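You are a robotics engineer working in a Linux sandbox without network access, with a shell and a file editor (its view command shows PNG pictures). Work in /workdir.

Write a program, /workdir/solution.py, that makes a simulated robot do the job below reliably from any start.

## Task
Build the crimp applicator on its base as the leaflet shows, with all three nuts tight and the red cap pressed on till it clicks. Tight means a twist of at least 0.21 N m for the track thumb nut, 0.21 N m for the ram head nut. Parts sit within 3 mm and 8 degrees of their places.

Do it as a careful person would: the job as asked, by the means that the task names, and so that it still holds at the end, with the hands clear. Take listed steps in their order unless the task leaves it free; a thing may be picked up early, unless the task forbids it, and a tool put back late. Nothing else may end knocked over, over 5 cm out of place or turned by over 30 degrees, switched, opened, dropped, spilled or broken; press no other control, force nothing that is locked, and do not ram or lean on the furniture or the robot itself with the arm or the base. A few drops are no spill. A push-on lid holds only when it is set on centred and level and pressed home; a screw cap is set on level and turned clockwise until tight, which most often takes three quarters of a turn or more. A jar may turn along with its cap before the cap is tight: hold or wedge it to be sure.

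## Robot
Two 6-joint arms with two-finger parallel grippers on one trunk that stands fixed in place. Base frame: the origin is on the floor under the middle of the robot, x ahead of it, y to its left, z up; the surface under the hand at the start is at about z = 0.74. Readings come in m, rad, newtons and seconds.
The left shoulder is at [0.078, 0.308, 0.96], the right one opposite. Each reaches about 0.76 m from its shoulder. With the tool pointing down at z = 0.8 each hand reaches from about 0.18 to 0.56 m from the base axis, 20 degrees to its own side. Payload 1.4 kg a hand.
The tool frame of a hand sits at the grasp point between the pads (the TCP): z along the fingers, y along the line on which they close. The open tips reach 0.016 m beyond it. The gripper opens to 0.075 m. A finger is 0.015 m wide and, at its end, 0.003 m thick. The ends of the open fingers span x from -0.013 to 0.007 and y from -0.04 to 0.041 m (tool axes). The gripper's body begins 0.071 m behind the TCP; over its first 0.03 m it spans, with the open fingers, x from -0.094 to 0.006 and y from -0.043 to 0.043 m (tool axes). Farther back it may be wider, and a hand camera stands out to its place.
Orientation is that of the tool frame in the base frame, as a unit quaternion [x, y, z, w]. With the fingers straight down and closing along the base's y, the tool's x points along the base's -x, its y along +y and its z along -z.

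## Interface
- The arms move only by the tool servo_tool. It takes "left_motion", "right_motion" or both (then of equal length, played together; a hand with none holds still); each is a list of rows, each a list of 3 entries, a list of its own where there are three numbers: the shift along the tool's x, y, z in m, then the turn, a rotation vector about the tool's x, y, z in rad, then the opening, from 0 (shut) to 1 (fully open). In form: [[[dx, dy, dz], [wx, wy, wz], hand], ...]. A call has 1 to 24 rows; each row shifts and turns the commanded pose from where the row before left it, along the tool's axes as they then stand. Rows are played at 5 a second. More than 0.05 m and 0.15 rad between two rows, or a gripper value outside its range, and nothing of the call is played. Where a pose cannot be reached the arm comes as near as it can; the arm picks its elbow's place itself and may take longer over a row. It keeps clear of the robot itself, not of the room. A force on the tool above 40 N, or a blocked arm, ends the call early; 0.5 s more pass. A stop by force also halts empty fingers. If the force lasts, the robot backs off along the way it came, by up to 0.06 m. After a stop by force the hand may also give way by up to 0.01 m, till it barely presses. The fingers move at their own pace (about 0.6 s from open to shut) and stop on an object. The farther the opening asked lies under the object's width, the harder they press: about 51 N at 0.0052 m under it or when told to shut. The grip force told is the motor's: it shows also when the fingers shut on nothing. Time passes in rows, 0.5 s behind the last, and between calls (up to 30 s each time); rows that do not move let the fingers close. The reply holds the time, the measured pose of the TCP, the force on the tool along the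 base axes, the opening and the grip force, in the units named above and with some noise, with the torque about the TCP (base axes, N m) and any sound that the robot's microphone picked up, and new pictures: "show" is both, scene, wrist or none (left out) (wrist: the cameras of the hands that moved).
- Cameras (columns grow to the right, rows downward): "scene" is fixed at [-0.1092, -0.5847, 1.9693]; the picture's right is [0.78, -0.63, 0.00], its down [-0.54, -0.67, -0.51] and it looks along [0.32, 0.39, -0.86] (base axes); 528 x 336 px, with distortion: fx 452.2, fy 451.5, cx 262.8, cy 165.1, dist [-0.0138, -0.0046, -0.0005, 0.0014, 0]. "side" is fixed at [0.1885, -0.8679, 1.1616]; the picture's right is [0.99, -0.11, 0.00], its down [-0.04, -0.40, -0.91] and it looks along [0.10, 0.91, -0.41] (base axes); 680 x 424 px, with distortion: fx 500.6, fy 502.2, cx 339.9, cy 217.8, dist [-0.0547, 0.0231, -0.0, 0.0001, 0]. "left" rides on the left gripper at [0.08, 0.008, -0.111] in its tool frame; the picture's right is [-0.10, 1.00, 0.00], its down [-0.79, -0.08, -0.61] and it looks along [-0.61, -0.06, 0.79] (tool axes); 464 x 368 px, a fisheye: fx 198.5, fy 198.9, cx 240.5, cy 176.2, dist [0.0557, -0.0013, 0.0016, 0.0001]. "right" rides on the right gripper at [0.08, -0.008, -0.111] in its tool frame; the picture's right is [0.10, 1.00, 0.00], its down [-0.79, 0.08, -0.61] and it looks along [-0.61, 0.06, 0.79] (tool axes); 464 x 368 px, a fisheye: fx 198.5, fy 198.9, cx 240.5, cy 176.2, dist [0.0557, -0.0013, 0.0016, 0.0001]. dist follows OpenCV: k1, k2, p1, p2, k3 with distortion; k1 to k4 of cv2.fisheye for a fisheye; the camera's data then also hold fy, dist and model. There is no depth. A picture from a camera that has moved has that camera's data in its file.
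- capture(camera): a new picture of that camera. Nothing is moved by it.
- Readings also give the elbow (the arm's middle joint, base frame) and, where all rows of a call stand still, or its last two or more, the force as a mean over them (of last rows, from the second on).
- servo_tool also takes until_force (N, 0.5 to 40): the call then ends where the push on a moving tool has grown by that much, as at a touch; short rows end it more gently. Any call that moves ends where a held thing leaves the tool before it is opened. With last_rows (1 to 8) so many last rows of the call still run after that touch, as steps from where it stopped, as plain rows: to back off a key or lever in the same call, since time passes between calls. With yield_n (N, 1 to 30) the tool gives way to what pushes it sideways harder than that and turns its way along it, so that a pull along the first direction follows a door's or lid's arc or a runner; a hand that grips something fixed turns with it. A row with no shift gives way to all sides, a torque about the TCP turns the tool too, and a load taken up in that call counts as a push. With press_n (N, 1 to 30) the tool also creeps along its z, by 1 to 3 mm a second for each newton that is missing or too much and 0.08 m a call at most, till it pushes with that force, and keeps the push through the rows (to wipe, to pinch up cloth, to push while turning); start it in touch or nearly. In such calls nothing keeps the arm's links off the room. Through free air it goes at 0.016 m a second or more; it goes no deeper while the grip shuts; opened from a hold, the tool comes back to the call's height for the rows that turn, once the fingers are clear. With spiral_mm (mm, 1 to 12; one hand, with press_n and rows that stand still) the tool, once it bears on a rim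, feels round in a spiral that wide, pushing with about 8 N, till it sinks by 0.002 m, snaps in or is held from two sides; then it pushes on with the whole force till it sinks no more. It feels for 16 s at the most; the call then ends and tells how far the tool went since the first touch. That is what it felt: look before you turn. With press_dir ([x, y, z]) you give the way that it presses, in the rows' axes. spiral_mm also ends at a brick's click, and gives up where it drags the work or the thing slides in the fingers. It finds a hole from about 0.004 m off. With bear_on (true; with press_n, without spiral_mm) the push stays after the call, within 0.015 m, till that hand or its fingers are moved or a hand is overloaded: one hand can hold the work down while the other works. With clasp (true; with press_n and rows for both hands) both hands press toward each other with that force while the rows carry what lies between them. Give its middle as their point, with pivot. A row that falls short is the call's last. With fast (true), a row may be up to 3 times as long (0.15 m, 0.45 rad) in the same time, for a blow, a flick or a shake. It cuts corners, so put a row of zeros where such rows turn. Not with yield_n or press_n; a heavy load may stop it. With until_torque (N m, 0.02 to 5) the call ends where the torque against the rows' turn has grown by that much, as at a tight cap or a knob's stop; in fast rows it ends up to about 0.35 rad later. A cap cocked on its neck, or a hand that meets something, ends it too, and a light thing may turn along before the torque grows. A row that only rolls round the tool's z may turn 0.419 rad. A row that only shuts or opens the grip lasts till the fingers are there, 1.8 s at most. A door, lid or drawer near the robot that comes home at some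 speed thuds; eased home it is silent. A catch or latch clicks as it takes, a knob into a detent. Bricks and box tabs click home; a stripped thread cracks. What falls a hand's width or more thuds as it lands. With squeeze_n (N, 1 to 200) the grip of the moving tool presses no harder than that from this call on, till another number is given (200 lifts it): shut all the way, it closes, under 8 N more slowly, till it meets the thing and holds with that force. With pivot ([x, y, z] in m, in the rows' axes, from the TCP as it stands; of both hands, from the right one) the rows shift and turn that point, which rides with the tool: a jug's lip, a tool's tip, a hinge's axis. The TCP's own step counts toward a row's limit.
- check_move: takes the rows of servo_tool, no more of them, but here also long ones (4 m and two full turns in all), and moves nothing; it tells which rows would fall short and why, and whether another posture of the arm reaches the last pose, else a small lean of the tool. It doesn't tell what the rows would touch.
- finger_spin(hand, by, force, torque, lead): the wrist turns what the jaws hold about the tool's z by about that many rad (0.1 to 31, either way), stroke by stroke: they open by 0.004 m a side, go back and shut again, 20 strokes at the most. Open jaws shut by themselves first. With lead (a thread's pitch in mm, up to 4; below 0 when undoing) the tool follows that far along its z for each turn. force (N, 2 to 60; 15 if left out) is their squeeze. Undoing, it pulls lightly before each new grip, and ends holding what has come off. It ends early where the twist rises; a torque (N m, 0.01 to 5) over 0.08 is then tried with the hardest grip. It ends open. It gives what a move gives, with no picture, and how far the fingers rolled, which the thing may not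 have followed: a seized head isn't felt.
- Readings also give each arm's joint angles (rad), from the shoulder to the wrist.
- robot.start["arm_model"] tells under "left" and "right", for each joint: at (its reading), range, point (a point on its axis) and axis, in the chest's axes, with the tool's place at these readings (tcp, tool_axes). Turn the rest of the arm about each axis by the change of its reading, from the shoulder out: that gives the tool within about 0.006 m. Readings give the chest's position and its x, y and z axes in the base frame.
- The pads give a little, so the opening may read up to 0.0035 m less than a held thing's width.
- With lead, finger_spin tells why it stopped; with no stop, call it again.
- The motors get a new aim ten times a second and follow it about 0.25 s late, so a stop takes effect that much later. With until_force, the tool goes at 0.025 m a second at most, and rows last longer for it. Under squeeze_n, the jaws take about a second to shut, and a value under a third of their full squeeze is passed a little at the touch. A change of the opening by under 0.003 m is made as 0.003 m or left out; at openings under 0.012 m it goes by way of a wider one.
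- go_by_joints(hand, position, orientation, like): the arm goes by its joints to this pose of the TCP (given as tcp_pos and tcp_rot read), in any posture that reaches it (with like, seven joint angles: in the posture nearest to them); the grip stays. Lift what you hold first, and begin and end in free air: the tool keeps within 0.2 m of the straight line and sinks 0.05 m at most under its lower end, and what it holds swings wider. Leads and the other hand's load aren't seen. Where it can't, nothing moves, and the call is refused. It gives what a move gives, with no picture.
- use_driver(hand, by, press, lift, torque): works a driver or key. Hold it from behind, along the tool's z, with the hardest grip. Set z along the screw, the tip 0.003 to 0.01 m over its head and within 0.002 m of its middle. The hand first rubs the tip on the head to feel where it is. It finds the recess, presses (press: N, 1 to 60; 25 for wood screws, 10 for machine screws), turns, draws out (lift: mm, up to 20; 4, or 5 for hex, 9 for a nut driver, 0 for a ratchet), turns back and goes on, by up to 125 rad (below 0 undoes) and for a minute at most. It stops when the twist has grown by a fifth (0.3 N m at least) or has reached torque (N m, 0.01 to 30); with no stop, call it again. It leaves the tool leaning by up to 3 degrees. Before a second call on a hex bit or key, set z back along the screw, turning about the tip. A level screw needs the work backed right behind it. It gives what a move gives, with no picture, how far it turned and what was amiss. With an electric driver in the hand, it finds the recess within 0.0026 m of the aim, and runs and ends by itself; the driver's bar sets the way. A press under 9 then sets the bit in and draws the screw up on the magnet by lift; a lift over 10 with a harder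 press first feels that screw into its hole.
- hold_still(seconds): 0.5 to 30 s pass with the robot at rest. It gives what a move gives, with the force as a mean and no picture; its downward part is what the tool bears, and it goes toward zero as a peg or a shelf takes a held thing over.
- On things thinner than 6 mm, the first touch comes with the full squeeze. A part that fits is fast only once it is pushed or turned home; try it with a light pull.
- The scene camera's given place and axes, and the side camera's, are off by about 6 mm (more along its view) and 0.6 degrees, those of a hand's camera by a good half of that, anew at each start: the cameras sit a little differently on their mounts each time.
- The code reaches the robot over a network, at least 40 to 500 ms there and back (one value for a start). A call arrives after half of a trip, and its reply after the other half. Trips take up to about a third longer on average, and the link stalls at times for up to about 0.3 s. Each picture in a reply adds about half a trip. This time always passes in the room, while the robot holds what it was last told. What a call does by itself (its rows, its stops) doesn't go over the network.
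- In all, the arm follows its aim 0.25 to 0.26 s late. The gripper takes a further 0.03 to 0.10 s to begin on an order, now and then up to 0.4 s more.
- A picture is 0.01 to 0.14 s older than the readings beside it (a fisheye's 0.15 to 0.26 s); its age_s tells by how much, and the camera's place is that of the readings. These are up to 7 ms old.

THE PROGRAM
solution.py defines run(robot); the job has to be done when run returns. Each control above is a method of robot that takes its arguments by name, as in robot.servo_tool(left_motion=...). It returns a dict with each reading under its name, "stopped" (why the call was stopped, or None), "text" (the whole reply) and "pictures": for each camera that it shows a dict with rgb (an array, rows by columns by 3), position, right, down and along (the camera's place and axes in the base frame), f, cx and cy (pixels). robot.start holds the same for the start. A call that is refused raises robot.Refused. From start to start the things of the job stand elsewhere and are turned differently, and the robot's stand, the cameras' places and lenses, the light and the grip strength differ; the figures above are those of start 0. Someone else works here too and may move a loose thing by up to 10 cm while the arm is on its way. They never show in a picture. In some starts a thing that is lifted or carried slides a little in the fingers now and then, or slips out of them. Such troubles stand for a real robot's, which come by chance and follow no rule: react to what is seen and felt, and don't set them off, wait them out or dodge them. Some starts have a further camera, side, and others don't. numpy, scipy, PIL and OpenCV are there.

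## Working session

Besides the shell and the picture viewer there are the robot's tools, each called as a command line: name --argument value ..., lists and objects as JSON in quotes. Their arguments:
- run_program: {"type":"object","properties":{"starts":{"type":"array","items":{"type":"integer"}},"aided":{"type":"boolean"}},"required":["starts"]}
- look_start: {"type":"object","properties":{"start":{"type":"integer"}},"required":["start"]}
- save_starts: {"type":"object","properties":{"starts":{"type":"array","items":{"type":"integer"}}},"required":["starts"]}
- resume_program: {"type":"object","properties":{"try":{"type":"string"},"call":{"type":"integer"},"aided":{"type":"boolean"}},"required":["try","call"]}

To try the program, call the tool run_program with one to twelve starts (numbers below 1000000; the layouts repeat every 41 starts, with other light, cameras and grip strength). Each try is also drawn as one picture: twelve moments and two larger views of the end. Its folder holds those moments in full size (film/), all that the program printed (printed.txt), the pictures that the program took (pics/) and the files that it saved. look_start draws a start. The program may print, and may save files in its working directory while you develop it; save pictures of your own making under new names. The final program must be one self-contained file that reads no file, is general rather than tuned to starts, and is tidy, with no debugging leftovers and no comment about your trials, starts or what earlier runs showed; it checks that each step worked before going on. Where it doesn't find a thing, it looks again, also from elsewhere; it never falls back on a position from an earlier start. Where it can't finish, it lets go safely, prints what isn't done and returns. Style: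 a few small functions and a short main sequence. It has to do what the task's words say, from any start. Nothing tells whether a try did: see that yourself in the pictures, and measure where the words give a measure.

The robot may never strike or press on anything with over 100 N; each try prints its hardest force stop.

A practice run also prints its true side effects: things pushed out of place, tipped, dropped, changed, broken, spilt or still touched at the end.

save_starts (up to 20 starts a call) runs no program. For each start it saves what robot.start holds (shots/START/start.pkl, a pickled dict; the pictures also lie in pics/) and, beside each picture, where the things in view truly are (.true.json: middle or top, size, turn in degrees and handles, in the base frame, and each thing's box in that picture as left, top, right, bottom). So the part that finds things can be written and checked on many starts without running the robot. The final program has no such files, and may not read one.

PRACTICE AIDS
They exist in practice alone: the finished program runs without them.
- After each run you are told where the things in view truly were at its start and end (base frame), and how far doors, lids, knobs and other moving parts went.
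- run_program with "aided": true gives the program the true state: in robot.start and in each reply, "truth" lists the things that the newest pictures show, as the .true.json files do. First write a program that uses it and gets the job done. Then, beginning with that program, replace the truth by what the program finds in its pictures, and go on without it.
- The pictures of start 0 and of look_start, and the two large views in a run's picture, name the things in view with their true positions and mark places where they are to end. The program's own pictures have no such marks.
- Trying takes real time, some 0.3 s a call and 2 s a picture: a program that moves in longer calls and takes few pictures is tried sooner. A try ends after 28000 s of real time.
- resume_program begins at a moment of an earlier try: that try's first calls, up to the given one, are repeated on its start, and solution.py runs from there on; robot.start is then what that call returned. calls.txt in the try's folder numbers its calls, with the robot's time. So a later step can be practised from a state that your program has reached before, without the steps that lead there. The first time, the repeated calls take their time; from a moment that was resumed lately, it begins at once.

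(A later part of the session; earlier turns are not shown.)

```bash
cd /workdir && cat src/d_vision.py src/e_arm.py
```

```text
# ---------------------------------------------------------------- pictures and edge fitting

VIEW_ERROR = spread(0.3, 0.1)
PIXEL_ERROR = 0.6
FINE, MEDIUM, WIDE = (2, 2, 1.5, 1.5, 1.5), (4, 3, 3, 2, 2, 1.5, 1.5, 1.5), (7, 6, 5, 4, 3, 3, 2, 2, 1.5, 1.5, 1.5)


def sample(image, pixels):
    flat = pixels.astype(np.float32).reshape(len(pixels), -1, 2)
    return cv2.remap(image, flat, None, cv2.INTER_LINEAR).reshape(pixels.shape[:-1] + image.shape[2:])


def camera_pose(picture):
    u, _, v = np.linalg.svd(np.array([picture["right"], picture["down"], picture["along"]], float).T)
    return pose(picture["position"], u @ v)


class View:
    """A fisheye picture, the camera's pose, and the things that ride in front of it."""

    def __init__(self, picture, at, riders=()):
        self.image = cv2.GaussianBlur(picture["rgb"].astype(np.float32), (0, 0), 0.6)
        self.focal, self.centre = np.array([picture["f"], picture["fy"]]), np.array([picture["cx"], picture["cy"]])
        self.lens = np.r_[np.ravel(picture["dist"])[::-1], 1]
        self.at, self.riders = at, list(riders)

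    @property
    def eye(self):
        return self.at[:3, 3]

    def moved(self, at, riders=()):
        view = copy.copy(self)
        view.at, view.riders = at, list(riders)
        return view

    def project(self, points):
        local = (points - self.eye) @ self.at[:3, :3]
        radius = np.hypot(local[..., 0], local[..., 1]) + 1e-12
        angle = np.arctan2(radius, local[..., 2])
        return local[..., :2] * (angle * np.polyval(self.lens, angle ** 2) / radius)[..., None] * self.focal + self.centre

    def rays(self, pixels):
        offsets, angles = (pixels - self.centre) / self.focal, np.linspace(0, 1.6, 200)
        angle = np.interp(norm(offsets), angles * np.polyval(self.lens, angles ** 2), angles)[..., None]
        return np.concatenate([unit(offsets) * np.sin(angle), np.cos(angle)], -1) @ self.at[:3, :3].T

    def depths(self, things):
        """For each pixel, how far it is to the nearest of the things or riders; 0 outside the picture."""
        pixels = np.dstack(np.meshgrid(*[np.arange(0.5, size, 2) for size in self.image.shape[1::-1]]))
        rays, depths = self.rays(pixels), self.within(pixels) * np.float32(1)
        for shape, at in [*things, *self.riders]:
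            for planes, corners in zip(shape.planes @ inverse(at), shape.corners):
                ways = unit(carry(at, corners) - self.eye)
                middle = unit(ways.mean(0))
                some = rays @ middle > (ways @ middle).min() - 0.02
                entries = ray_entries(self.eye, self.eye + rays[some], planes[None], -1.5 * MM)[0]
                depths[some] = np.minimum(depths[some], entries)
        return cv2.erode(cv2.resize(depths, None, fx=2, fy=2, interpolation=cv2.INTER_NEAREST), np.ones((3, 3)))

    def within(self, pixels, rim=4):
        size = np.array(self.image.shape[1::-1]) - 1
        return (norm(pixels - self.centre) < 1.1 * self.focal[0] - rim) & ((pixels > rim) & (pixels < size - rim)).all(-1)

    def visible(self, shape, at, others=()):
        """The shape's edge points and tangents that this view shows, in the shape's frame."""
        points, tangents = shape.outline(carry(inverse(at), self.eye))
        placed = carry(at, points)
        shown = self.within(self.project(placed))
        shown &= np.abs(np.sum(tangents @ at[:3, :3].T * unit(placed - self.eye), 1)) < 0.95
        shown[shown] = ~hidden(self.eye, placed[shown], placed_planes([(shape, at)]))
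        others = [thing for thing in others if self.may_hide(thing, shape, at)]
        riders = [thing for thing in self.riders if thing[0] is not shape]
        for things, slack in ((others, 0.25 * MM), (riders, -0.4 * MM)):
            shown[shown] = ~hidden(self.eye, placed[shown], placed_planes(things), slack)
        return points[shown], tangents[shown]

    def may_hide(self, thing, shape, at):
        rays = [carry(place, each.bounds.mean(0)) - self.eye for each, place in (thing, (shape, at))]
        radii = [norm(np.ptp(each.bounds, axis=0)) / 2 for each in (thing[0], shape)]
        return angle_between(*rays) < np.arcsin(np.minimum(radii / norm(np.array(rays)), 1)).sum()

    def edge_frames(self, points, tangents):
        pixels = self.project(points)
        along = unit(self.project(points + 1e-4 * tangents) - pixels)
        return pixels, along, np.c_[-along[:, 1], along[:, 0]]

    def match(self, points, tangents, reach):
        """For each edge point: its pixel, normal, the way to the picture's edge along it, and a weight."""
        pixels, along, normals = self.edge_frames(points, tangents)
        offsets = np.arange(-np.ceil(2 * reach) - 2, np.ceil(2 * reach) + 2.1) / 2
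        grid = (pixels[:, None, None] + offsets[:, None, None] * normals[:, None, None]
                + np.array([-1.0, 0, 1])[:, None] * along[:, None, None])
        profile = sample(self.image, grid).mean(2)
        slope, offsets = norm(profile[:, 2:] - profile[:, :-2]) / np.sqrt(3), offsets[1:-1]
        inner = slope[:, 1:-1]
        merit = ((inner >= slope[:, 2:]) & (inner > slope[:, :-2])) * np.minimum(inner, 12 + 0.2 * inner)
        merit = merit * np.exp(-0.5 * (offsets[1:-1] / (0.7 * reach)) ** 2)
        rows, best = np.arange(len(points)), merit.argmax(1) + 1
        before, peak, after = slope[rows, best - 1], slope[rows, best], slope[rows, best + 1]
        found = merit.max(1) > 0
        ways = found * (offsets[best] + 0.25 * (before - after) / np.minimum(before - 2 * peak + after, -1e-6))
        return pixels, normals, ways, found * peak ** 2 / (peak ** 2 + 36) / (1 + (ways / (0.25 * reach)) ** 2)

    def pull(self, points, tangents, origin, reach):
        """The normal equations for nudging edge points onto the picture's edges, and their weights."""
        pixels, normals, ways, weights = self.match(points, tangents, reach)
        moved = self.project(points + 1e-5 * np.eye(3)[:, None]) - pixels
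        rates = np.sum(moved * normals, -1).T / 1e-5
        rates = np.c_[rates, np.cross(points - origin, rates)]
        weighted = rates.T * weights / PIXEL_ERROR ** 2
        return weighted @ rates, weighted @ ways, weights

    @cached_property
    def gradient(self):
        grey = cv2.GaussianBlur(self.image, (0, 0), 1.0).mean(2)
        return np.dstack([cv2.Sobel(grey, -1, 1, 0), cv2.Sobel(grey, -1, 0, 1)]) / 8

    def slid(self, shape, at, radius, others=(), twists=(-2, 0, 2)):
        """The pose, slid and turned across the picture to where its edges agree best."""
        points, tangents = self.visible(shape, at, others)
        if len(points) < 10:
            return at
        points, tangents = points[::1 + len(points) // 250], tangents[::1 + len(points) // 250]
        centre = carry(at, points.mean(0))
        steps = np.stack(np.meshgrid(*[np.arange(-radius, radius + 1.0)] * 2), -1).reshape(-1, 2)
        rates = (self.project(centre + 1e-4 * np.eye(3)) - self.project(centre)).T / 1e-4
        choices = []
        for twist in twists:
            turned = nudged(pose(centre), np.r_[0, 0, 0, unit(centre - self.eye) * twist * DEG]) @ pose(-centre) @ at
            pixels, along, normals = self.edge_frames(carry(turned, points), tangents @ turned[:3, :3].T)
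            slopes = sample(self.gradient, pixels[:, None] + steps)
            across, lengthwise = (np.abs(slopes @ way[:, :, None].astype(np.float32))[..., 0] for way in (normals, along))
            scores = ((across - lengthwise) / (np.hypot(across, lengthwise) + 3)).mean(0)
            choices.append((scores.max(), pose(np.linalg.pinv(rates) @ steps[scores.argmax()]) @ turned))
        return max(choices, key=lambda choice: choice[0])[1]


@dataclass
class Fit:
    at: np.ndarray
    information: np.ndarray
    support: float
    count: int


def fit(shape, guess, views, doubt, others=(), reaches=MEDIUM, start=None, view_error=VIEW_ERROR):
    """The pose that puts the shape's edges on those of the pictures; each camera may be a little off."""
    prior = np.diag(doubt ** -2.0) if doubt.ndim == 1 else doubt
    at = guess if start is None else start
    seen_at, edges = [at] * len(views), [None] * len(views)
    for number, reach in enumerate(reaches):
        total, pull, parts, weights = np.zeros((6, 6)), prior @ gap(guess, at), {}, [np.zeros(0)]
        for i, view in enumerate(views):
            if number % 3 == 0:
                edges[i] = view.visible(shape, seen_at[i], others)
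            points, tangents = edges[i]
            if len(points) > 3:
                stiffness, force, weight = view.pull(carry(seen_at[i], points), tangents @ seen_at[i][:3, :3].T,
                                                     seen_at[i][:3, 3], reach)
                steps = swayed(at, view.at, view_error)
                error = steps @ steps.T
                give, apart = inverse(np.eye(6) + stiffness @ error), gap(seen_at[i], at)
                total += give @ stiffness
                pull += give @ (force + stiffness @ apart)
                parts[i] = error @ give, stiffness, force + stiffness @ apart
                weights.append(weight)
        step = np.linalg.solve(total + prior, pull)
        at = nudged(at, step)
        seen_at = [nudged(at, parts[i][0] @ (parts[i][2] - parts[i][1] @ step)) if i in parts else at
                   for i in range(len(views))]
    weights = np.concatenate(weights)
    return Fit(at, total, weights.sum() / max(len(weights), 1), len(weights))


def best_fit(shape, guess, views, steps, others, tries=6, view_error=VIEW_ERROR):
    """The best of several fits that start round about the guess, which may be off by the given steps."""
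    prior, starts = inverse(steps @ steps.T), np.random.default_rng(0).normal(size=(tries, 6)) @ steps.T
    starts[0] = 0
    fits = [fit(shape, guess, views, prior, others, MEDIUM, nudged(guess, start), view_error) for start in starts]
    return max(fits, key=lambda found: found.support - 0.004 * gap(found.at, guess) @ prior @ gap(found.at, guess))


# ---------------------------------------------------------------- one arm

FRICTION = np.array([0.17, 0.8, 0.33, 0.22, 0.25, 0.2]) * DEG
STIFFNESS = np.array([80.0, 80, 80, 20, 12, 10])
BACKLASH = 0.16 * DEG
SHOULDER = np.array([0, 1, 0, 0, 0, 0])
PARKED = np.array([0, 0.1, 1.62, 1.42, 0, 0])
# Doubts about an arm's joint zeros, sag, backlash, stand and camera mount.
TUNING_DOUBT = np.r_[spread(0, 3)[3:], spread(0, 3)[3:], np.array([0.01, 0.1, 0.15, 0.6, 0.6, 0.01]) * DEG,
                     np.array([0.2, 0.04, 0.04, 0.04, 0.04, 0.1]) * DEG, spread(3, 0.7), spread(3.5, 0.4)]


class Arm:
    def __init__(self, robot, side):
        self.robot, self.side, self.sign = robot, side, {"right": 1, "left": -1}[side]
        self.tuning, self.slack, self.droop = np.zeros(30), np.zeros(6), np.zeros(6)
        self.joints, self.grip, self.load, self.stop, self.heard = None, 1.0, None, "", ""
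        self.read(robot.start)
        self.aim = forward(self.sign, self.joints)
        self.told_mount = inverse(self.aim) @ camera_pose(robot.start["pictures"][side])
        self.sight = View(robot.start["pictures"][side], self.told_mount)

    def read(self, reply):
        """Takes in a reply; the joint angles are sharpened with the finer reading of the hand's pose."""
        self.reply = reply
        angles = np.array(reply[self.side + "_joint angles"])[[0, 1, 3, 4, 5, 6]] - [0, 0, 0, 0, np.pi / 2, 0]
        joints = angles * [self.sign, 1, 1, 1, self.sign, self.sign]
        told = pose(reply[self.side + "_tcp_pos"], Rotation.from_quat(reply[self.side + "_tcp_rot"]).as_matrix())
        noise = np.r_[spread(0.1, 0.07), np.full(6, 0.04 * DEG)]
        rates = np.vstack([jacobian(self.sign, joints), np.eye(6)]) / noise[:, None]
        errors = np.r_[gap(told, forward(self.sign, joints)), np.zeros(6)] / noise
        self.pass_through(joints + np.linalg.lstsq(rates, errors, rcond=None)[0])
        self.width, self.force = reply[self.side + "_width"], np.array(reply[self.side + "_wrist_force"])

    def call(self, tool, **arguments):
        try:
            reply = getattr(self.robot, tool)(**arguments)
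        except self.robot.Refused as refusal:
            raise Trouble(f"the {self.side} arm refused a move: {refusal}") from None
        self.heard += " ".join(line for line in reply["text"].split("\n") if line.startswith("heard"))
        if "heard" in reply["text"]:
            note("  ", [line for line in reply["text"].split("\n") if "heard" in line])
        return reply

    def pass_through(self, joints):
        if self.joints is not None:
            self.slack = np.clip(self.slack + (joints - self.joints) / BACKLASH, -1, 1)
        self.joints = joints

    def errors(self, joints, slack, tuning):
        return tuning[:6] + tuning[6:12] * weight_levers(self.sign, joints) - tuning[12:18] * slack

    def stand(self, tuning):
        foot = pose(shoulder(self.sign))
        return nudged(foot, tuning[18:24]) @ inverse(foot)

    def hand_at(self, joints, slack=0.0, tuning=None):
        """Where the hand truly is when the motors read these angles."""
        tuning = self.tuning if tuning is None else tuning
        return self.stand(tuning) @ forward(self.sign, joints + self.errors(joints, slack, tuning))

    def joints_for(self, hands):
        true = backward(self.sign, inverse(self.stand(self.tuning)) @ hands)
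        joints = true
        for _ in range(3):
            joints = true - self.errors(joints, 0.0, self.tuning)
        return joints

    @property
    def hand(self):
        return self.hand_at(self.joints, self.slack)

    @property
    def mount(self):
        return nudged(self.told_mount, self.tuning[24:])

    def would_see(self, hands, points):
        """For each pose of the open hand and each point: whether the camera would have it in its picture."""
        local, sight = carry(inverse(hands), points).reshape(-1, 3), self.sight.moved(self.mount)
        shown = sight.within(sight.project(local), 12)
        shown[shown] = ~hidden(sight.eye, local[shown], hand_shape(75).planes, -3 * MM)
        return shown.reshape(len(hands), -1)

    def body(self):
        """The hand and what it holds, as things in the room."""
        things = [(hand_with_camera(round(self.width / MM)), self.hand)]
        return things + [(self.load.shape, self.hand @ self.load.in_hand)] if self.load else things

    def zones(self):
        return [(LINK_ZONE, at) for at in links(self.sign, self.joints)] + [(HAND_ZONE, self.hand)]

    def look(self):
        """A picture from the hand's camera, taken again if the arm had not come to rest."""
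        for _ in range(4):
            reply = self.call("capture", camera=self.side)
            picture = reply["pictures"][self.side]
            drift = gap(camera_pose(picture), forward(self.sign, self.joints) @ self.told_mount)
            if np.abs(drift / spread(1, 0.3)).max() < 1:
                break
            note("  not at rest", mmdeg(drift))
            self.read(self.call("hold_still", seconds=0.5))
        record(self, reply)
        riders = [(hand_shape(round(self.width / MM)), self.hand)]
        if self.load:
            riders.append((self.load.shape, self.hand @ self.load.in_hand))
        return View(picture, self.hand @ self.mount, riders)

    def send(self, aims, grip=None, rest=2, **options):
        """Plays the motor aims as rows, with one grip for all or one for each. Returns whether all were played."""
        targets = list(forward(self.sign, np.reshape(aims, (-1, 6))))
        grips = np.clip(np.broadcast_to(self.grip if grip is None else grip, max(len(targets), 1)), 0, 1).tolist()
        limits = np.array([0.048, 0.145]) * (3 if options.get("fast") else 1)
        last, rows, self.grip = self.aim, [], grips[-1]
        for target, opening in zip(targets, grips):
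            start, way = last, gap(target, last)
            count = int((norm(way.reshape(2, 3)) / limits).max()) + 1
            for i in range(count):
                following = nudged(start, way * (i + 1) / count)
                last, step = following, gap(inverse(last) @ following, np.eye(4)).round(7)
                rows.append([step[:3].tolist(), step[3:].tolist(), opening])
        rows += [[[0, 0, 0], [0, 0, 0], self.grip]] * rest
        for first in range(0, len(rows), 24):
            reply = self.call("servo_tool", **{self.side + "_motion": rows[first:first + 24]}, **options)
            if reply["stopped"] or "short" in reply["text"]:
                note("stopped:", reply["stopped"], [line for line in reply["text"].split("\n") if "short" in line])
                self.read(reply)
                self.aim, self.stop = forward(self.sign, self.joints), reply["stopped"] or ""
                self.anchor(forward(self.sign, self.aim_for(self.joints)))
                return False
        self.aim, self.reply = last, reply
        return True

    def anchor(self, aim):
        """Aims the motors at a pose near by, so that the commanded pose is known exactly."""
        like = np.insert(self.joints * [self.sign, 1, 1, 1, self.sign, self.sign] + [0, 0, 0, 0, np.pi / 2, 0], 2, 0)
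        with contextlib.suppress(Trouble):
            self.read(self.call("go_by_joints", hand=self.side, position=aim[:3, 3].tolist(), like=like.tolist(),
                                orientation=Rotation.from_matrix(aim[:3, :3]).as_quat().tolist()))
            self.aim = aim

    def follow(self, path, grip=None, rest=2, free=True, push=0.0):
        """Moves through the joint angles of the path, with the aims leading by the joints' friction."""
        aims, last, way = [], self.joints, np.zeros(6)
        for joints in path:
            moving = np.abs(joints - last) > 0.03 * DEG
            way, last = np.where(moving, np.sign(joints - last), way), np.where(moving, joints, last)
            aims.append(self.aim_for(joints) + way * FRICTION)
        if not self.send(np.array(aims) + push, grip, rest):
            raise Surprise(f"the {self.side} arm was stopped")
        for joints in path[:-1]:
            self.pass_through(joints)
        self.read(self.reply)
        if free:
            self.droop = np.clip(self.droop + 0.4 * (path[-1] - self.joints), -1.5 * DEG, 1.5 * DEG)

    def strain(self, joints, force):
        """How far the aims must lead the joints for the hand to bear on something with this force."""
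        return jacobian(self.sign, joints)[:3].T @ force / STIFFNESS

    def aim_for(self, joints):
        """The aims that hold the joints at these angles against the weight of the arm and its load."""
        return joints + self.droop + (self.strain(joints, self.load.kind.weight * UP) if self.load else 0)

    def bear(self, joints, force, shake=0):
        """Pushes toward the posture with the force, shaking the joints loose so many times."""
        lead = self.strain(joints, force)
        aim = self.aim_for(joints) + lead + FRICTION * SHOULDER * np.sign(lead)
        signs = np.array([(1, 0, 1, -1, 1, 1), (1, 0, -1, 1, -1, -1), (-1, 0, -1, 1, -1, 1), (-1, 0, 1, -1, 1, -1)] * shake)
        if not self.send([aim, *(aim + signs.reshape(-1, 6) * (2 * FRICTION + 0.3 * DEG)), aim], rest=1):
            raise Trouble(f"the {self.side} arm was stopped")
        self.read(self.reply)

    def straight(self, start, goal, pace):
        """The joint angles along a straight line of the hand."""
        step = gap(goal, start)
        count = int(max(norm(step[:3]) / pace, norm(step[3:]) / 0.12)) + 1
        path = self.joints_for(nudged(start, np.arange(1, count + 1)[:, None] / count * step))
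        if joint_room(path).min() < -0.04:
            raise Trouble(f"the {self.side} arm can't go straight there")
        return path

    def glide(self, goal, pace=10 * MM, **options):
        self.follow(self.straight(self.hand_at(self.joints), goal, pace), **options)

    def open_to(self, width, rest=3, **options):
        self.send([], width / OPENING, rest, **options)
        self.read(self.reply)

    def bulk(self, joints, things, width=None, limit=15 * MM):
        """How far the hand and its load stay from the things in these postures."""
        hands = self.hand_at(joints)
        room = clearance(hand_with_camera(round((width or self.width) / MM)), hands, things, limit)
        if self.load:
            room = np.minimum(room, clearance(self.load.shape, hands @ self.load.in_hand, things, limit))
        return room

    def between(self, start, goal, pace):
        hands = forward(self.sign, np.linspace(start, goal, 9))
        steps = gap(hands[1:], hands[:-1])
        count = max(8 * norm(steps[:, :3]).max() / pace, 8 * norm(steps[:, 3:]).max() / 0.13, np.abs(goal - start).max() / 0.11)
        return np.linspace(start, goal, int(count) + 2)[1:]

    def exits(self, joints):
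        """Postures over this one: straight up if that is in reach, else by raising the shoulder."""
        heights = np.array([0.03, 0.06, 0.1, 0.14, 0.2])
        over = self.joints_for(raised(self.hand_at(joints), heights))
        lifted = np.clip(joints + heights[:, None] / 0.45 * [0, -1, 0, 1, 0, 0], JOINT_LOW, JOINT_HIGH)
        return np.where(joint_room(over)[:, None] > 0.02, over, lifted)

    def route(self, goal, things, width):
        """The shortest chain of postures that leads clear of the things."""
        hubs = [PARKED + [swing * self.sign, 0, 0, 0, 0, 0] for swing in (-0.5, 0, 0.45)]
        stops = np.array([self.joints, goal, *self.exits(self.joints), *self.exits(goal), *hubs])
        places = self.hand_at(stops)[:, :3, 3]
        lengths = norm(places[:, None] - places) + 0.05 * norm(stops[:, None] - stops) + 0.01
        end_rooms, clear = self.bulk(stops[:2], things, width) - 1.5 * MM, set()
        while True:
            before, chain = dijkstra(lengths, indices=1, return_predecessors=True)[1], [0]
            if before[0] < 0:
                raise Trouble(f"the {self.side} arm finds no clear way")
            while chain[-1] != 1:
                chain.append(before[chain[-1]])
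            for a, b in sorted(set(zip(chain, chain[1:])) - clear):
                leg = self.between(stops[a], stops[b], 12 * MM)
                from_ends = norm(self.hand_at(leg)[:, None, :3, 3] - places[:2])
                needed = np.minimum(14 * MM, (end_rooms + 0.15 * np.maximum(from_ends - 0.03, 0)).min(1))
                if (self.bulk(leg, things, width) < needed).any():
                    lengths[a, b] = lengths[b, a] = np.inf
                    break
                clear.add((a, b))
            else:
                return stops[chain]

    def travel(self, goal, things, width=None):
        """Goes to the posture by a way that stays clear of the things, and opens to the width as it arrives."""
        if joint_room(goal) < -0.02:
            raise Trouble(f"the {self.side} arm can't reach there")
        if width and width < self.width - 3 * MM:
            self.open_to(width, rest=1)
        stops, path = self.route(goal, things, self.width), []
        for a, b in zip(stops, stops[1:]):
            path += [*self.between(a, b, 0.03), b]
        grips = np.full(len(path), self.grip)
        if width and width > self.width + 3 * MM:
            cramped = np.flatnonzero(self.bulk(np.array(path[:-2] or path), things, width) < 10 * MM)
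            grips[min(cramped.max(initial=-1) + 2, len(path) - 1):] = width / OPENING
        self.follow(path, grips, rest=1)
```

```bash
cd /workdir && cat src/f_calibrate.py src/g_bench.py
```

```text
# ---------------------------------------------------------------- finding the base and tuning the arms on it

def top_view(view, xs, ys, height):
    """The picture laid flat on a level plane, rows along x; NaN where the plane is not seen."""
    points = np.stack(np.broadcast_arrays(xs[:, None], ys, height), -1)
    pixels = view.project(points)
    shown = view.within(pixels)
    shown[shown] = ~hidden(view.eye, points[shown], placed_planes(view.riders), -4 * MM)
    return np.where(shown[..., None], sample(view.image, pixels), np.nan)


def patches(views, shape, tint, low, high):
    """Poses at which the pictures show a patch of the tint like the shape's plate, the likeliest first."""
    cell = 4 * MM
    xs, ys = (np.arange(a, b, cell) for a, b in zip(low, high))
    greys = np.log(np.array([top_view(view, xs, ys, TABLE_Z + shape.corners[0][:, 2].max()) for view in views]) + 5) @ tint
    counts = np.isfinite(greys).sum(0)
    grey = np.nansum(greys, 0) / np.maximum(counts, 1)
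    grey = np.where(counts, np.clip(grey - np.median(grey[counts > 0]), -0.1, 0.6), 0).astype(np.float32)
    grid = np.stack(np.meshgrid(*[np.arange(-55, 56) * cell] * 2, indexing="ij"), -1)
    found = []
    for yaw in np.arange(-30, 31, 3) * DEG:
        local = grid @ turn("z", yaw)[:2, :2]
        outside = [np.maximum(local - each.max(0)[:2], each.min(0)[:2] - local).max(-1) for each in shape.corners]
        inner = (outside[0] < 0) & np.all([each > 8 * MM for each in outside[1:]], 0)
        outer = (outside[0] > 0) & (outside[0] < 25 * MM)
        scores = cv2.filter2D(grey, -1, inner / inner.sum() - 0.7 * outer / outer.sum(), borderType=cv2.BORDER_CONSTANT)
        i, j = np.unravel_index(scores.argmax(), scores.shape)
        found.append((scores.max(), shift(xs[i], ys[j], TABLE_Z) @ turn("z", yaw)))
    return [at for _, at in sorted(found, key=lambda item: -item[0])[:6]]


def fit_base(view, guesses, radius, seated=()):
    """The base's pose near one of the guesses, with the parts of the given steps on it."""
    def screens(at):
        return [(step.kind.shape, at @ step.seat) for step in seated]

    doubt = spread(15, 4)
    starts = [view.slid(BASE, guess, radius, screens(guess)) for guess in guesses]
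    fits = [fit(BASE, start, [view], doubt, screens(start), WIDE, view_error=spread(0.02, 0.01)) for start in starts]
    best = max(fits, key=lambda found: found.support)
    return fit(BASE, best.at, [view], doubt, screens(best.at), MEDIUM, view_error=spread(0.2, 0.07))


def on_table(at):
    return shift(*at[:2, 3], TABLE_Z) @ turn("z", heading(at))


def tuning_postures(arm, base, things, count):
    """Postures, as unlike each other as can be, from which the camera has a good view of the base."""
    hands = lookouts(arm.sign)
    keep = (norm((hands @ arm.mount)[:, :3, 3] - base[:3, 3]) < 0.32) & (hands[:, 2, 3] > TABLE_Z + 0.15)
    hands = hands[keep & (hands[:, 2, 2] < -0.6) & (arm.sign * (hands[:, 1, 3] - base[1, 3]) < 0.08)][:1500]
    hands = hands[carry(hands, hand_with_camera(75).vertices)[..., 2].min(1) > TABLE_Z + 0.135]
    joints = arm.joints_for(hands[arm.would_see(hands, carry(base, BASE.points[::25])).mean(1) > 0.85])
    joints = joints[(joint_room(joints) > 0.03) & (arm.bulk(joints, things) >= 15 * MM)]
    chosen = [arm.joints]
    for _ in range(min(count, len(joints))):
        apart = norm((joints[:, None] - chosen) * [2, 2, 1.5, 1, 1.5, 0.6]).min(1)
        chosen.append(joints[apart.argmax()])
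    note("tuning from", len(joints))
    return shortest_tour(chosen[0], chosen[1:])


def shortest_tour(start, postures):
    tour = [start]
    while postures:
        tour.append(postures.pop(int(np.argmin(norm(np.array(postures) - tour[-1])))))
    return tour[1:]


def root(information):
    values, vectors = np.linalg.eigh((information + information.T) / 2)
    return (vectors * np.sqrt(np.maximum(values, 0))).T


def tune(sightings, fingers, base):
    """Sets the arms' tunings so that all their sightings agree on one level base. Returns it and the misses."""
    arms = [arm for arm in sightings if sightings[arm]]
    data = [[np.array(column) for column in zip(*sightings[arm])] for arm in arms]

    def level_base(values):
        return nudged(base, [values[0], values[1], 0, 0, 0, values[2]])

    def misses(values):
        for arm, tuning, (joints, slack, seen, _) in zip(arms, values[3:].reshape(-1, 30), data):
            cameras = arm.hand_at(joints, slack, tuning) @ nudged(arm.told_mount, tuning[24:])
            yield gap(cameras @ seen, level_base(values))

    def residuals(values):
        parts = [values[:3]]
        for arm, tuning, miss, (*_, weights) in zip(arms, values[3:].reshape(-1, 30), misses(values), data):
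            parts += [tuning / TUNING_DOUBT, (weights @ miss[..., None]).ravel()]
            if arm in fingers:
                seen, weight = fingers[arm]
                parts.append(weight @ gap(nudged(arm.told_mount, tuning[24:]) @ seen, np.eye(4)))
        return np.concatenate(parts)

    values = least_squares(residuals, np.concatenate([np.zeros(3)] + [arm.tuning for arm in arms]), loss="soft_l1",
                           f_scale=2, x_scale=np.r_[0.01, 0.01, 0.02, np.tile(TUNING_DOUBT, len(arms))], ftol=1e-4).x
    for arm, tuning in zip(arms, values[3:].reshape(-1, 30)):
        arm.tuning = tuning
    return level_base(values), np.vstack(list(misses(values)))


def fit_fingers(arm, views):
    """The hand's pose in the camera's frame, from its fingers' edges, and how firmly they tell it."""
    shape, copies = hand_shape(75), [view.moved(arm.mount) for view in views]
    starts = [view.slid(shape, np.eye(4), 16, twists=(0,)) for view in copies[:3]]
    found = max((fit(shape, np.eye(4), copies, spread(3.5, 0.5), (), WIDE, start, spread(0.02, 0.01)) for start in starts),
                key=lambda found: found.support)
    note(arm.side, "fingers", gap(found.at, np.eye(4)) * 1e3, found.support)
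    blur = inverse(np.eye(6) + found.information * spread(0.3, 0.2) ** 2) @ found.information
    return inverse(arm.mount) @ found.at, root(blur)


def park(arm, things):
    goal = PARKED + [-0.45 * arm.sign, 0, 0, 0, 0, 0]
    if norm(arm.joints - goal) > 0.1:
        arm.travel(goal, things)


def lookout(arm, step=0):
    """A posture high over the middle of the table, from which the camera looks for the base."""
    hand = shift(0.38 + 0.03 * step, -0.07 * arm.sign, 0.95) @ turn("z", 0.3 * arm.sign * step) @ turn("y", -20 * DEG)
    return arm.joints_for(hand @ FINGERS_DOWN)


def search_base(arm, things, seated=(), guesses=()):
    for step in (0, 1, -1, 2):
        arm.travel(lookout(arm, step), things)
        view = arm.look()
        found = fit_base(view, [*guesses, *patches([view], BASE, (0, 0, -1), (0.22, -0.36), (0.8, 0.4))], 22, seated)
        note("search", found.support, found.count, found.at[:3, 3])
        if found.support > GOOD_BASE:
            return view, found
    raise Trouble("the base is not to be seen")


GOOD_BASE = 0.25


def calibrate(arms):
    """Tunes both arms on the base and returns its pose; starts afresh if the base is moved meanwhile."""
    room = [(TABLE, shift(z=TABLE_Z)), (TRUNK, np.eye(4))]
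    for arm in arms:
        arm.anchor(arm.aim)
        park(arm, room)
    for _ in range(4):
        sightings, fingers, base = {arm: [] for arm in arms}, {}, None
        for arm, count in ((arms[0], 9), (arms[1], 9), (arms[0], 0)):
            view, found = search_base(arm, room)
            base = on_table(found.at) if base is None else base
            things, views = room + [(BASE, base), (LEAFLET, base)], []
            for joints in [None] + tuning_postures(arm, base, things, count):
                if joints is not None:
                    arm.travel(joints, things)
                    view = arm.look()
                    found = fit_base(view, [base], 20 if len(views) < 5 else 8)
                note(arm.side, round(found.support, 2), found.count, gap(found.at, base) * 1e3) if found.support < 0.35 else None
                views.append(view)
                if found.support > GOOD_BASE:
                    sightings[arm].append((arm.joints, arm.slack, inverse(view.at) @ found.at, root(found.information)))
                    if len(views) == 3:
                        fingers[arm] = fit_fingers(arm, views)
                    base, misses = tune(sightings, fingers, base)
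            park(arm, things)
        for _ in range(2):
            if norm(misses[:, :3]).max() > 2.5 * MM:
                arm, number = [(arm, i) for arm in arms for i in range(len(sightings[arm]))][norm(misses[:, :3]).argmax()]
                note("outlier", arm.side, number, norm(misses[:, :3]).max())
                del sightings[arm][number]
                base, misses = tune(sightings, fingers, base)
        note("misses", norm(misses[:, :3]) * 1e3)
        if min(len(seen) for seen in sightings.values()) >= 8 and norm(misses[:, :3]).max() < 2.5 * MM:
            return base
    raise Trouble("the arms could not be tuned on the base")


# ---------------------------------------------------------------- what is known of the bench

@dataclass(eq=False)
class Part:
    kind: Kind
    at: np.ndarray              # where it lies loose, or lay last
    merit: float = 0.0          # how well the pictures showed it there; 0 while its place is not known
    level: bool = True          # whether it lies in one of its ways, and does not lean on something
    in_hand: np.ndarray = None  # where it is in the hand that holds it

    @property
    def shape(self):
        return self.kind.shape

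    @property
    def centre(self):
        return self.kind.centre(self.at)


class Bench:
    def __init__(self, arms, base):
        self.arms, self.base, self.first_base = arms, base, base
        self.boards = [base @ LEFT_PLACE, base @ RIGHT_PLACE]
        self.loose = [Part(step.kind, self.boards[step.kind not in LEFT_KINDS]) for step in STEPS]
        self.seated, self.misses, self.stale, self.dice = [], [], True, np.random.default_rng(0)

    def floor(self):
        return [(TABLE, shift(z=TABLE_Z)), (LEFT_BOARD, self.boards[0]), (RIGHT_BOARD, self.boards[1])]

    def applicator(self, without=None):
        return [(BASE, self.base)] + [(step.kind.shape, self.base @ step.seat) for step in self.seated if step is not without]

    def lying(self, without=()):
        """The loose parts whose places are known."""
        return [(part.shape, part.at) for part in self.loose if part.merit and part not in without]

    def things(self, without=None):
        """Everything that stands on the table and the boards."""
        fixed = [(TRUNK, np.eye(4)), (LEAFLET, self.first_base), (NEIGHBOURS, self.first_base), (HOLDERS, self.boards[1])]
        return fixed + self.applicator(without) + self.lying([without])

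    def other(self, arm):
        return self.arms[arm is self.arms[0]]

    def obstacles(self, arm):
        return self.floor() + self.things() + self.other(arm).zones()

    def at_home(self, kind, at):
        return kind in HOMES and norm(kind.centre(at) - kind.centre(self.boards[1] @ HOMES[kind])) < 6 * MM

    def lift(self, part):
        """How far the part has to be raised to be clear of what it lies in or on."""
        pins = [(step.entry + 4) * MM + TABLE_Z - part.at[2, 3] for step in STEPS
                if step.kind is part.kind and norm((self.base @ step.seat - part.at)[:2, 3]) < 6 * MM]
        return max([part.kind.lift * MM if self.at_home(part.kind, part.at) else 30 * MM] + pins)

    def times_missed(self, kind, at):
        """How often a close look has not borne out a part of this kind there."""
        return sum(other is kind and norm(centre - kind.centre(at)) < 12 * MM for other, centre in self.misses)

    def call_on(self, arm):
        """Gets the other arm out of this one's way."""
        park(self.other(arm), self.obstacles(self.other(arm)))

    def see_base(self, view):
        """The base's pose as this view has it."""
        found = fit(BASE, self.base, [view], spread(2, 0.5), self.applicator()[1:], MEDIUM, view_error=spread(0.02, 0.01))
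        if found.support < 0.35:
            note("  base first", round(found.support, 2), found.count, mmdeg(gap(found.at, self.base)))
            again = best_fit(BASE, self.base, [view], np.diag(spread(3, 0.5)), self.applicator()[1:], 8, spread(0.02, 0.01))
            found = max(found, again, key=lambda found: found.support)
        note("  base", round(found.support, 2), found.count, mmdeg(gap(found.at, self.base)))
        if found.support < 0.24:
            show(view, BASE, found.at)
            raise Surprise("the base is not where it was")
        return found.at

    def find_base(self, arm):
        self.call_on(arm)
        found = on_table(search_base(arm, self.obstacles(arm), self.seated, [self.base])[1].at)
        if np.abs(gap(found, self.base) / spread(3, 1)).max() > 1:
            note("base moved", mmdeg(gap(found, self.base)))
            self.base = found
```

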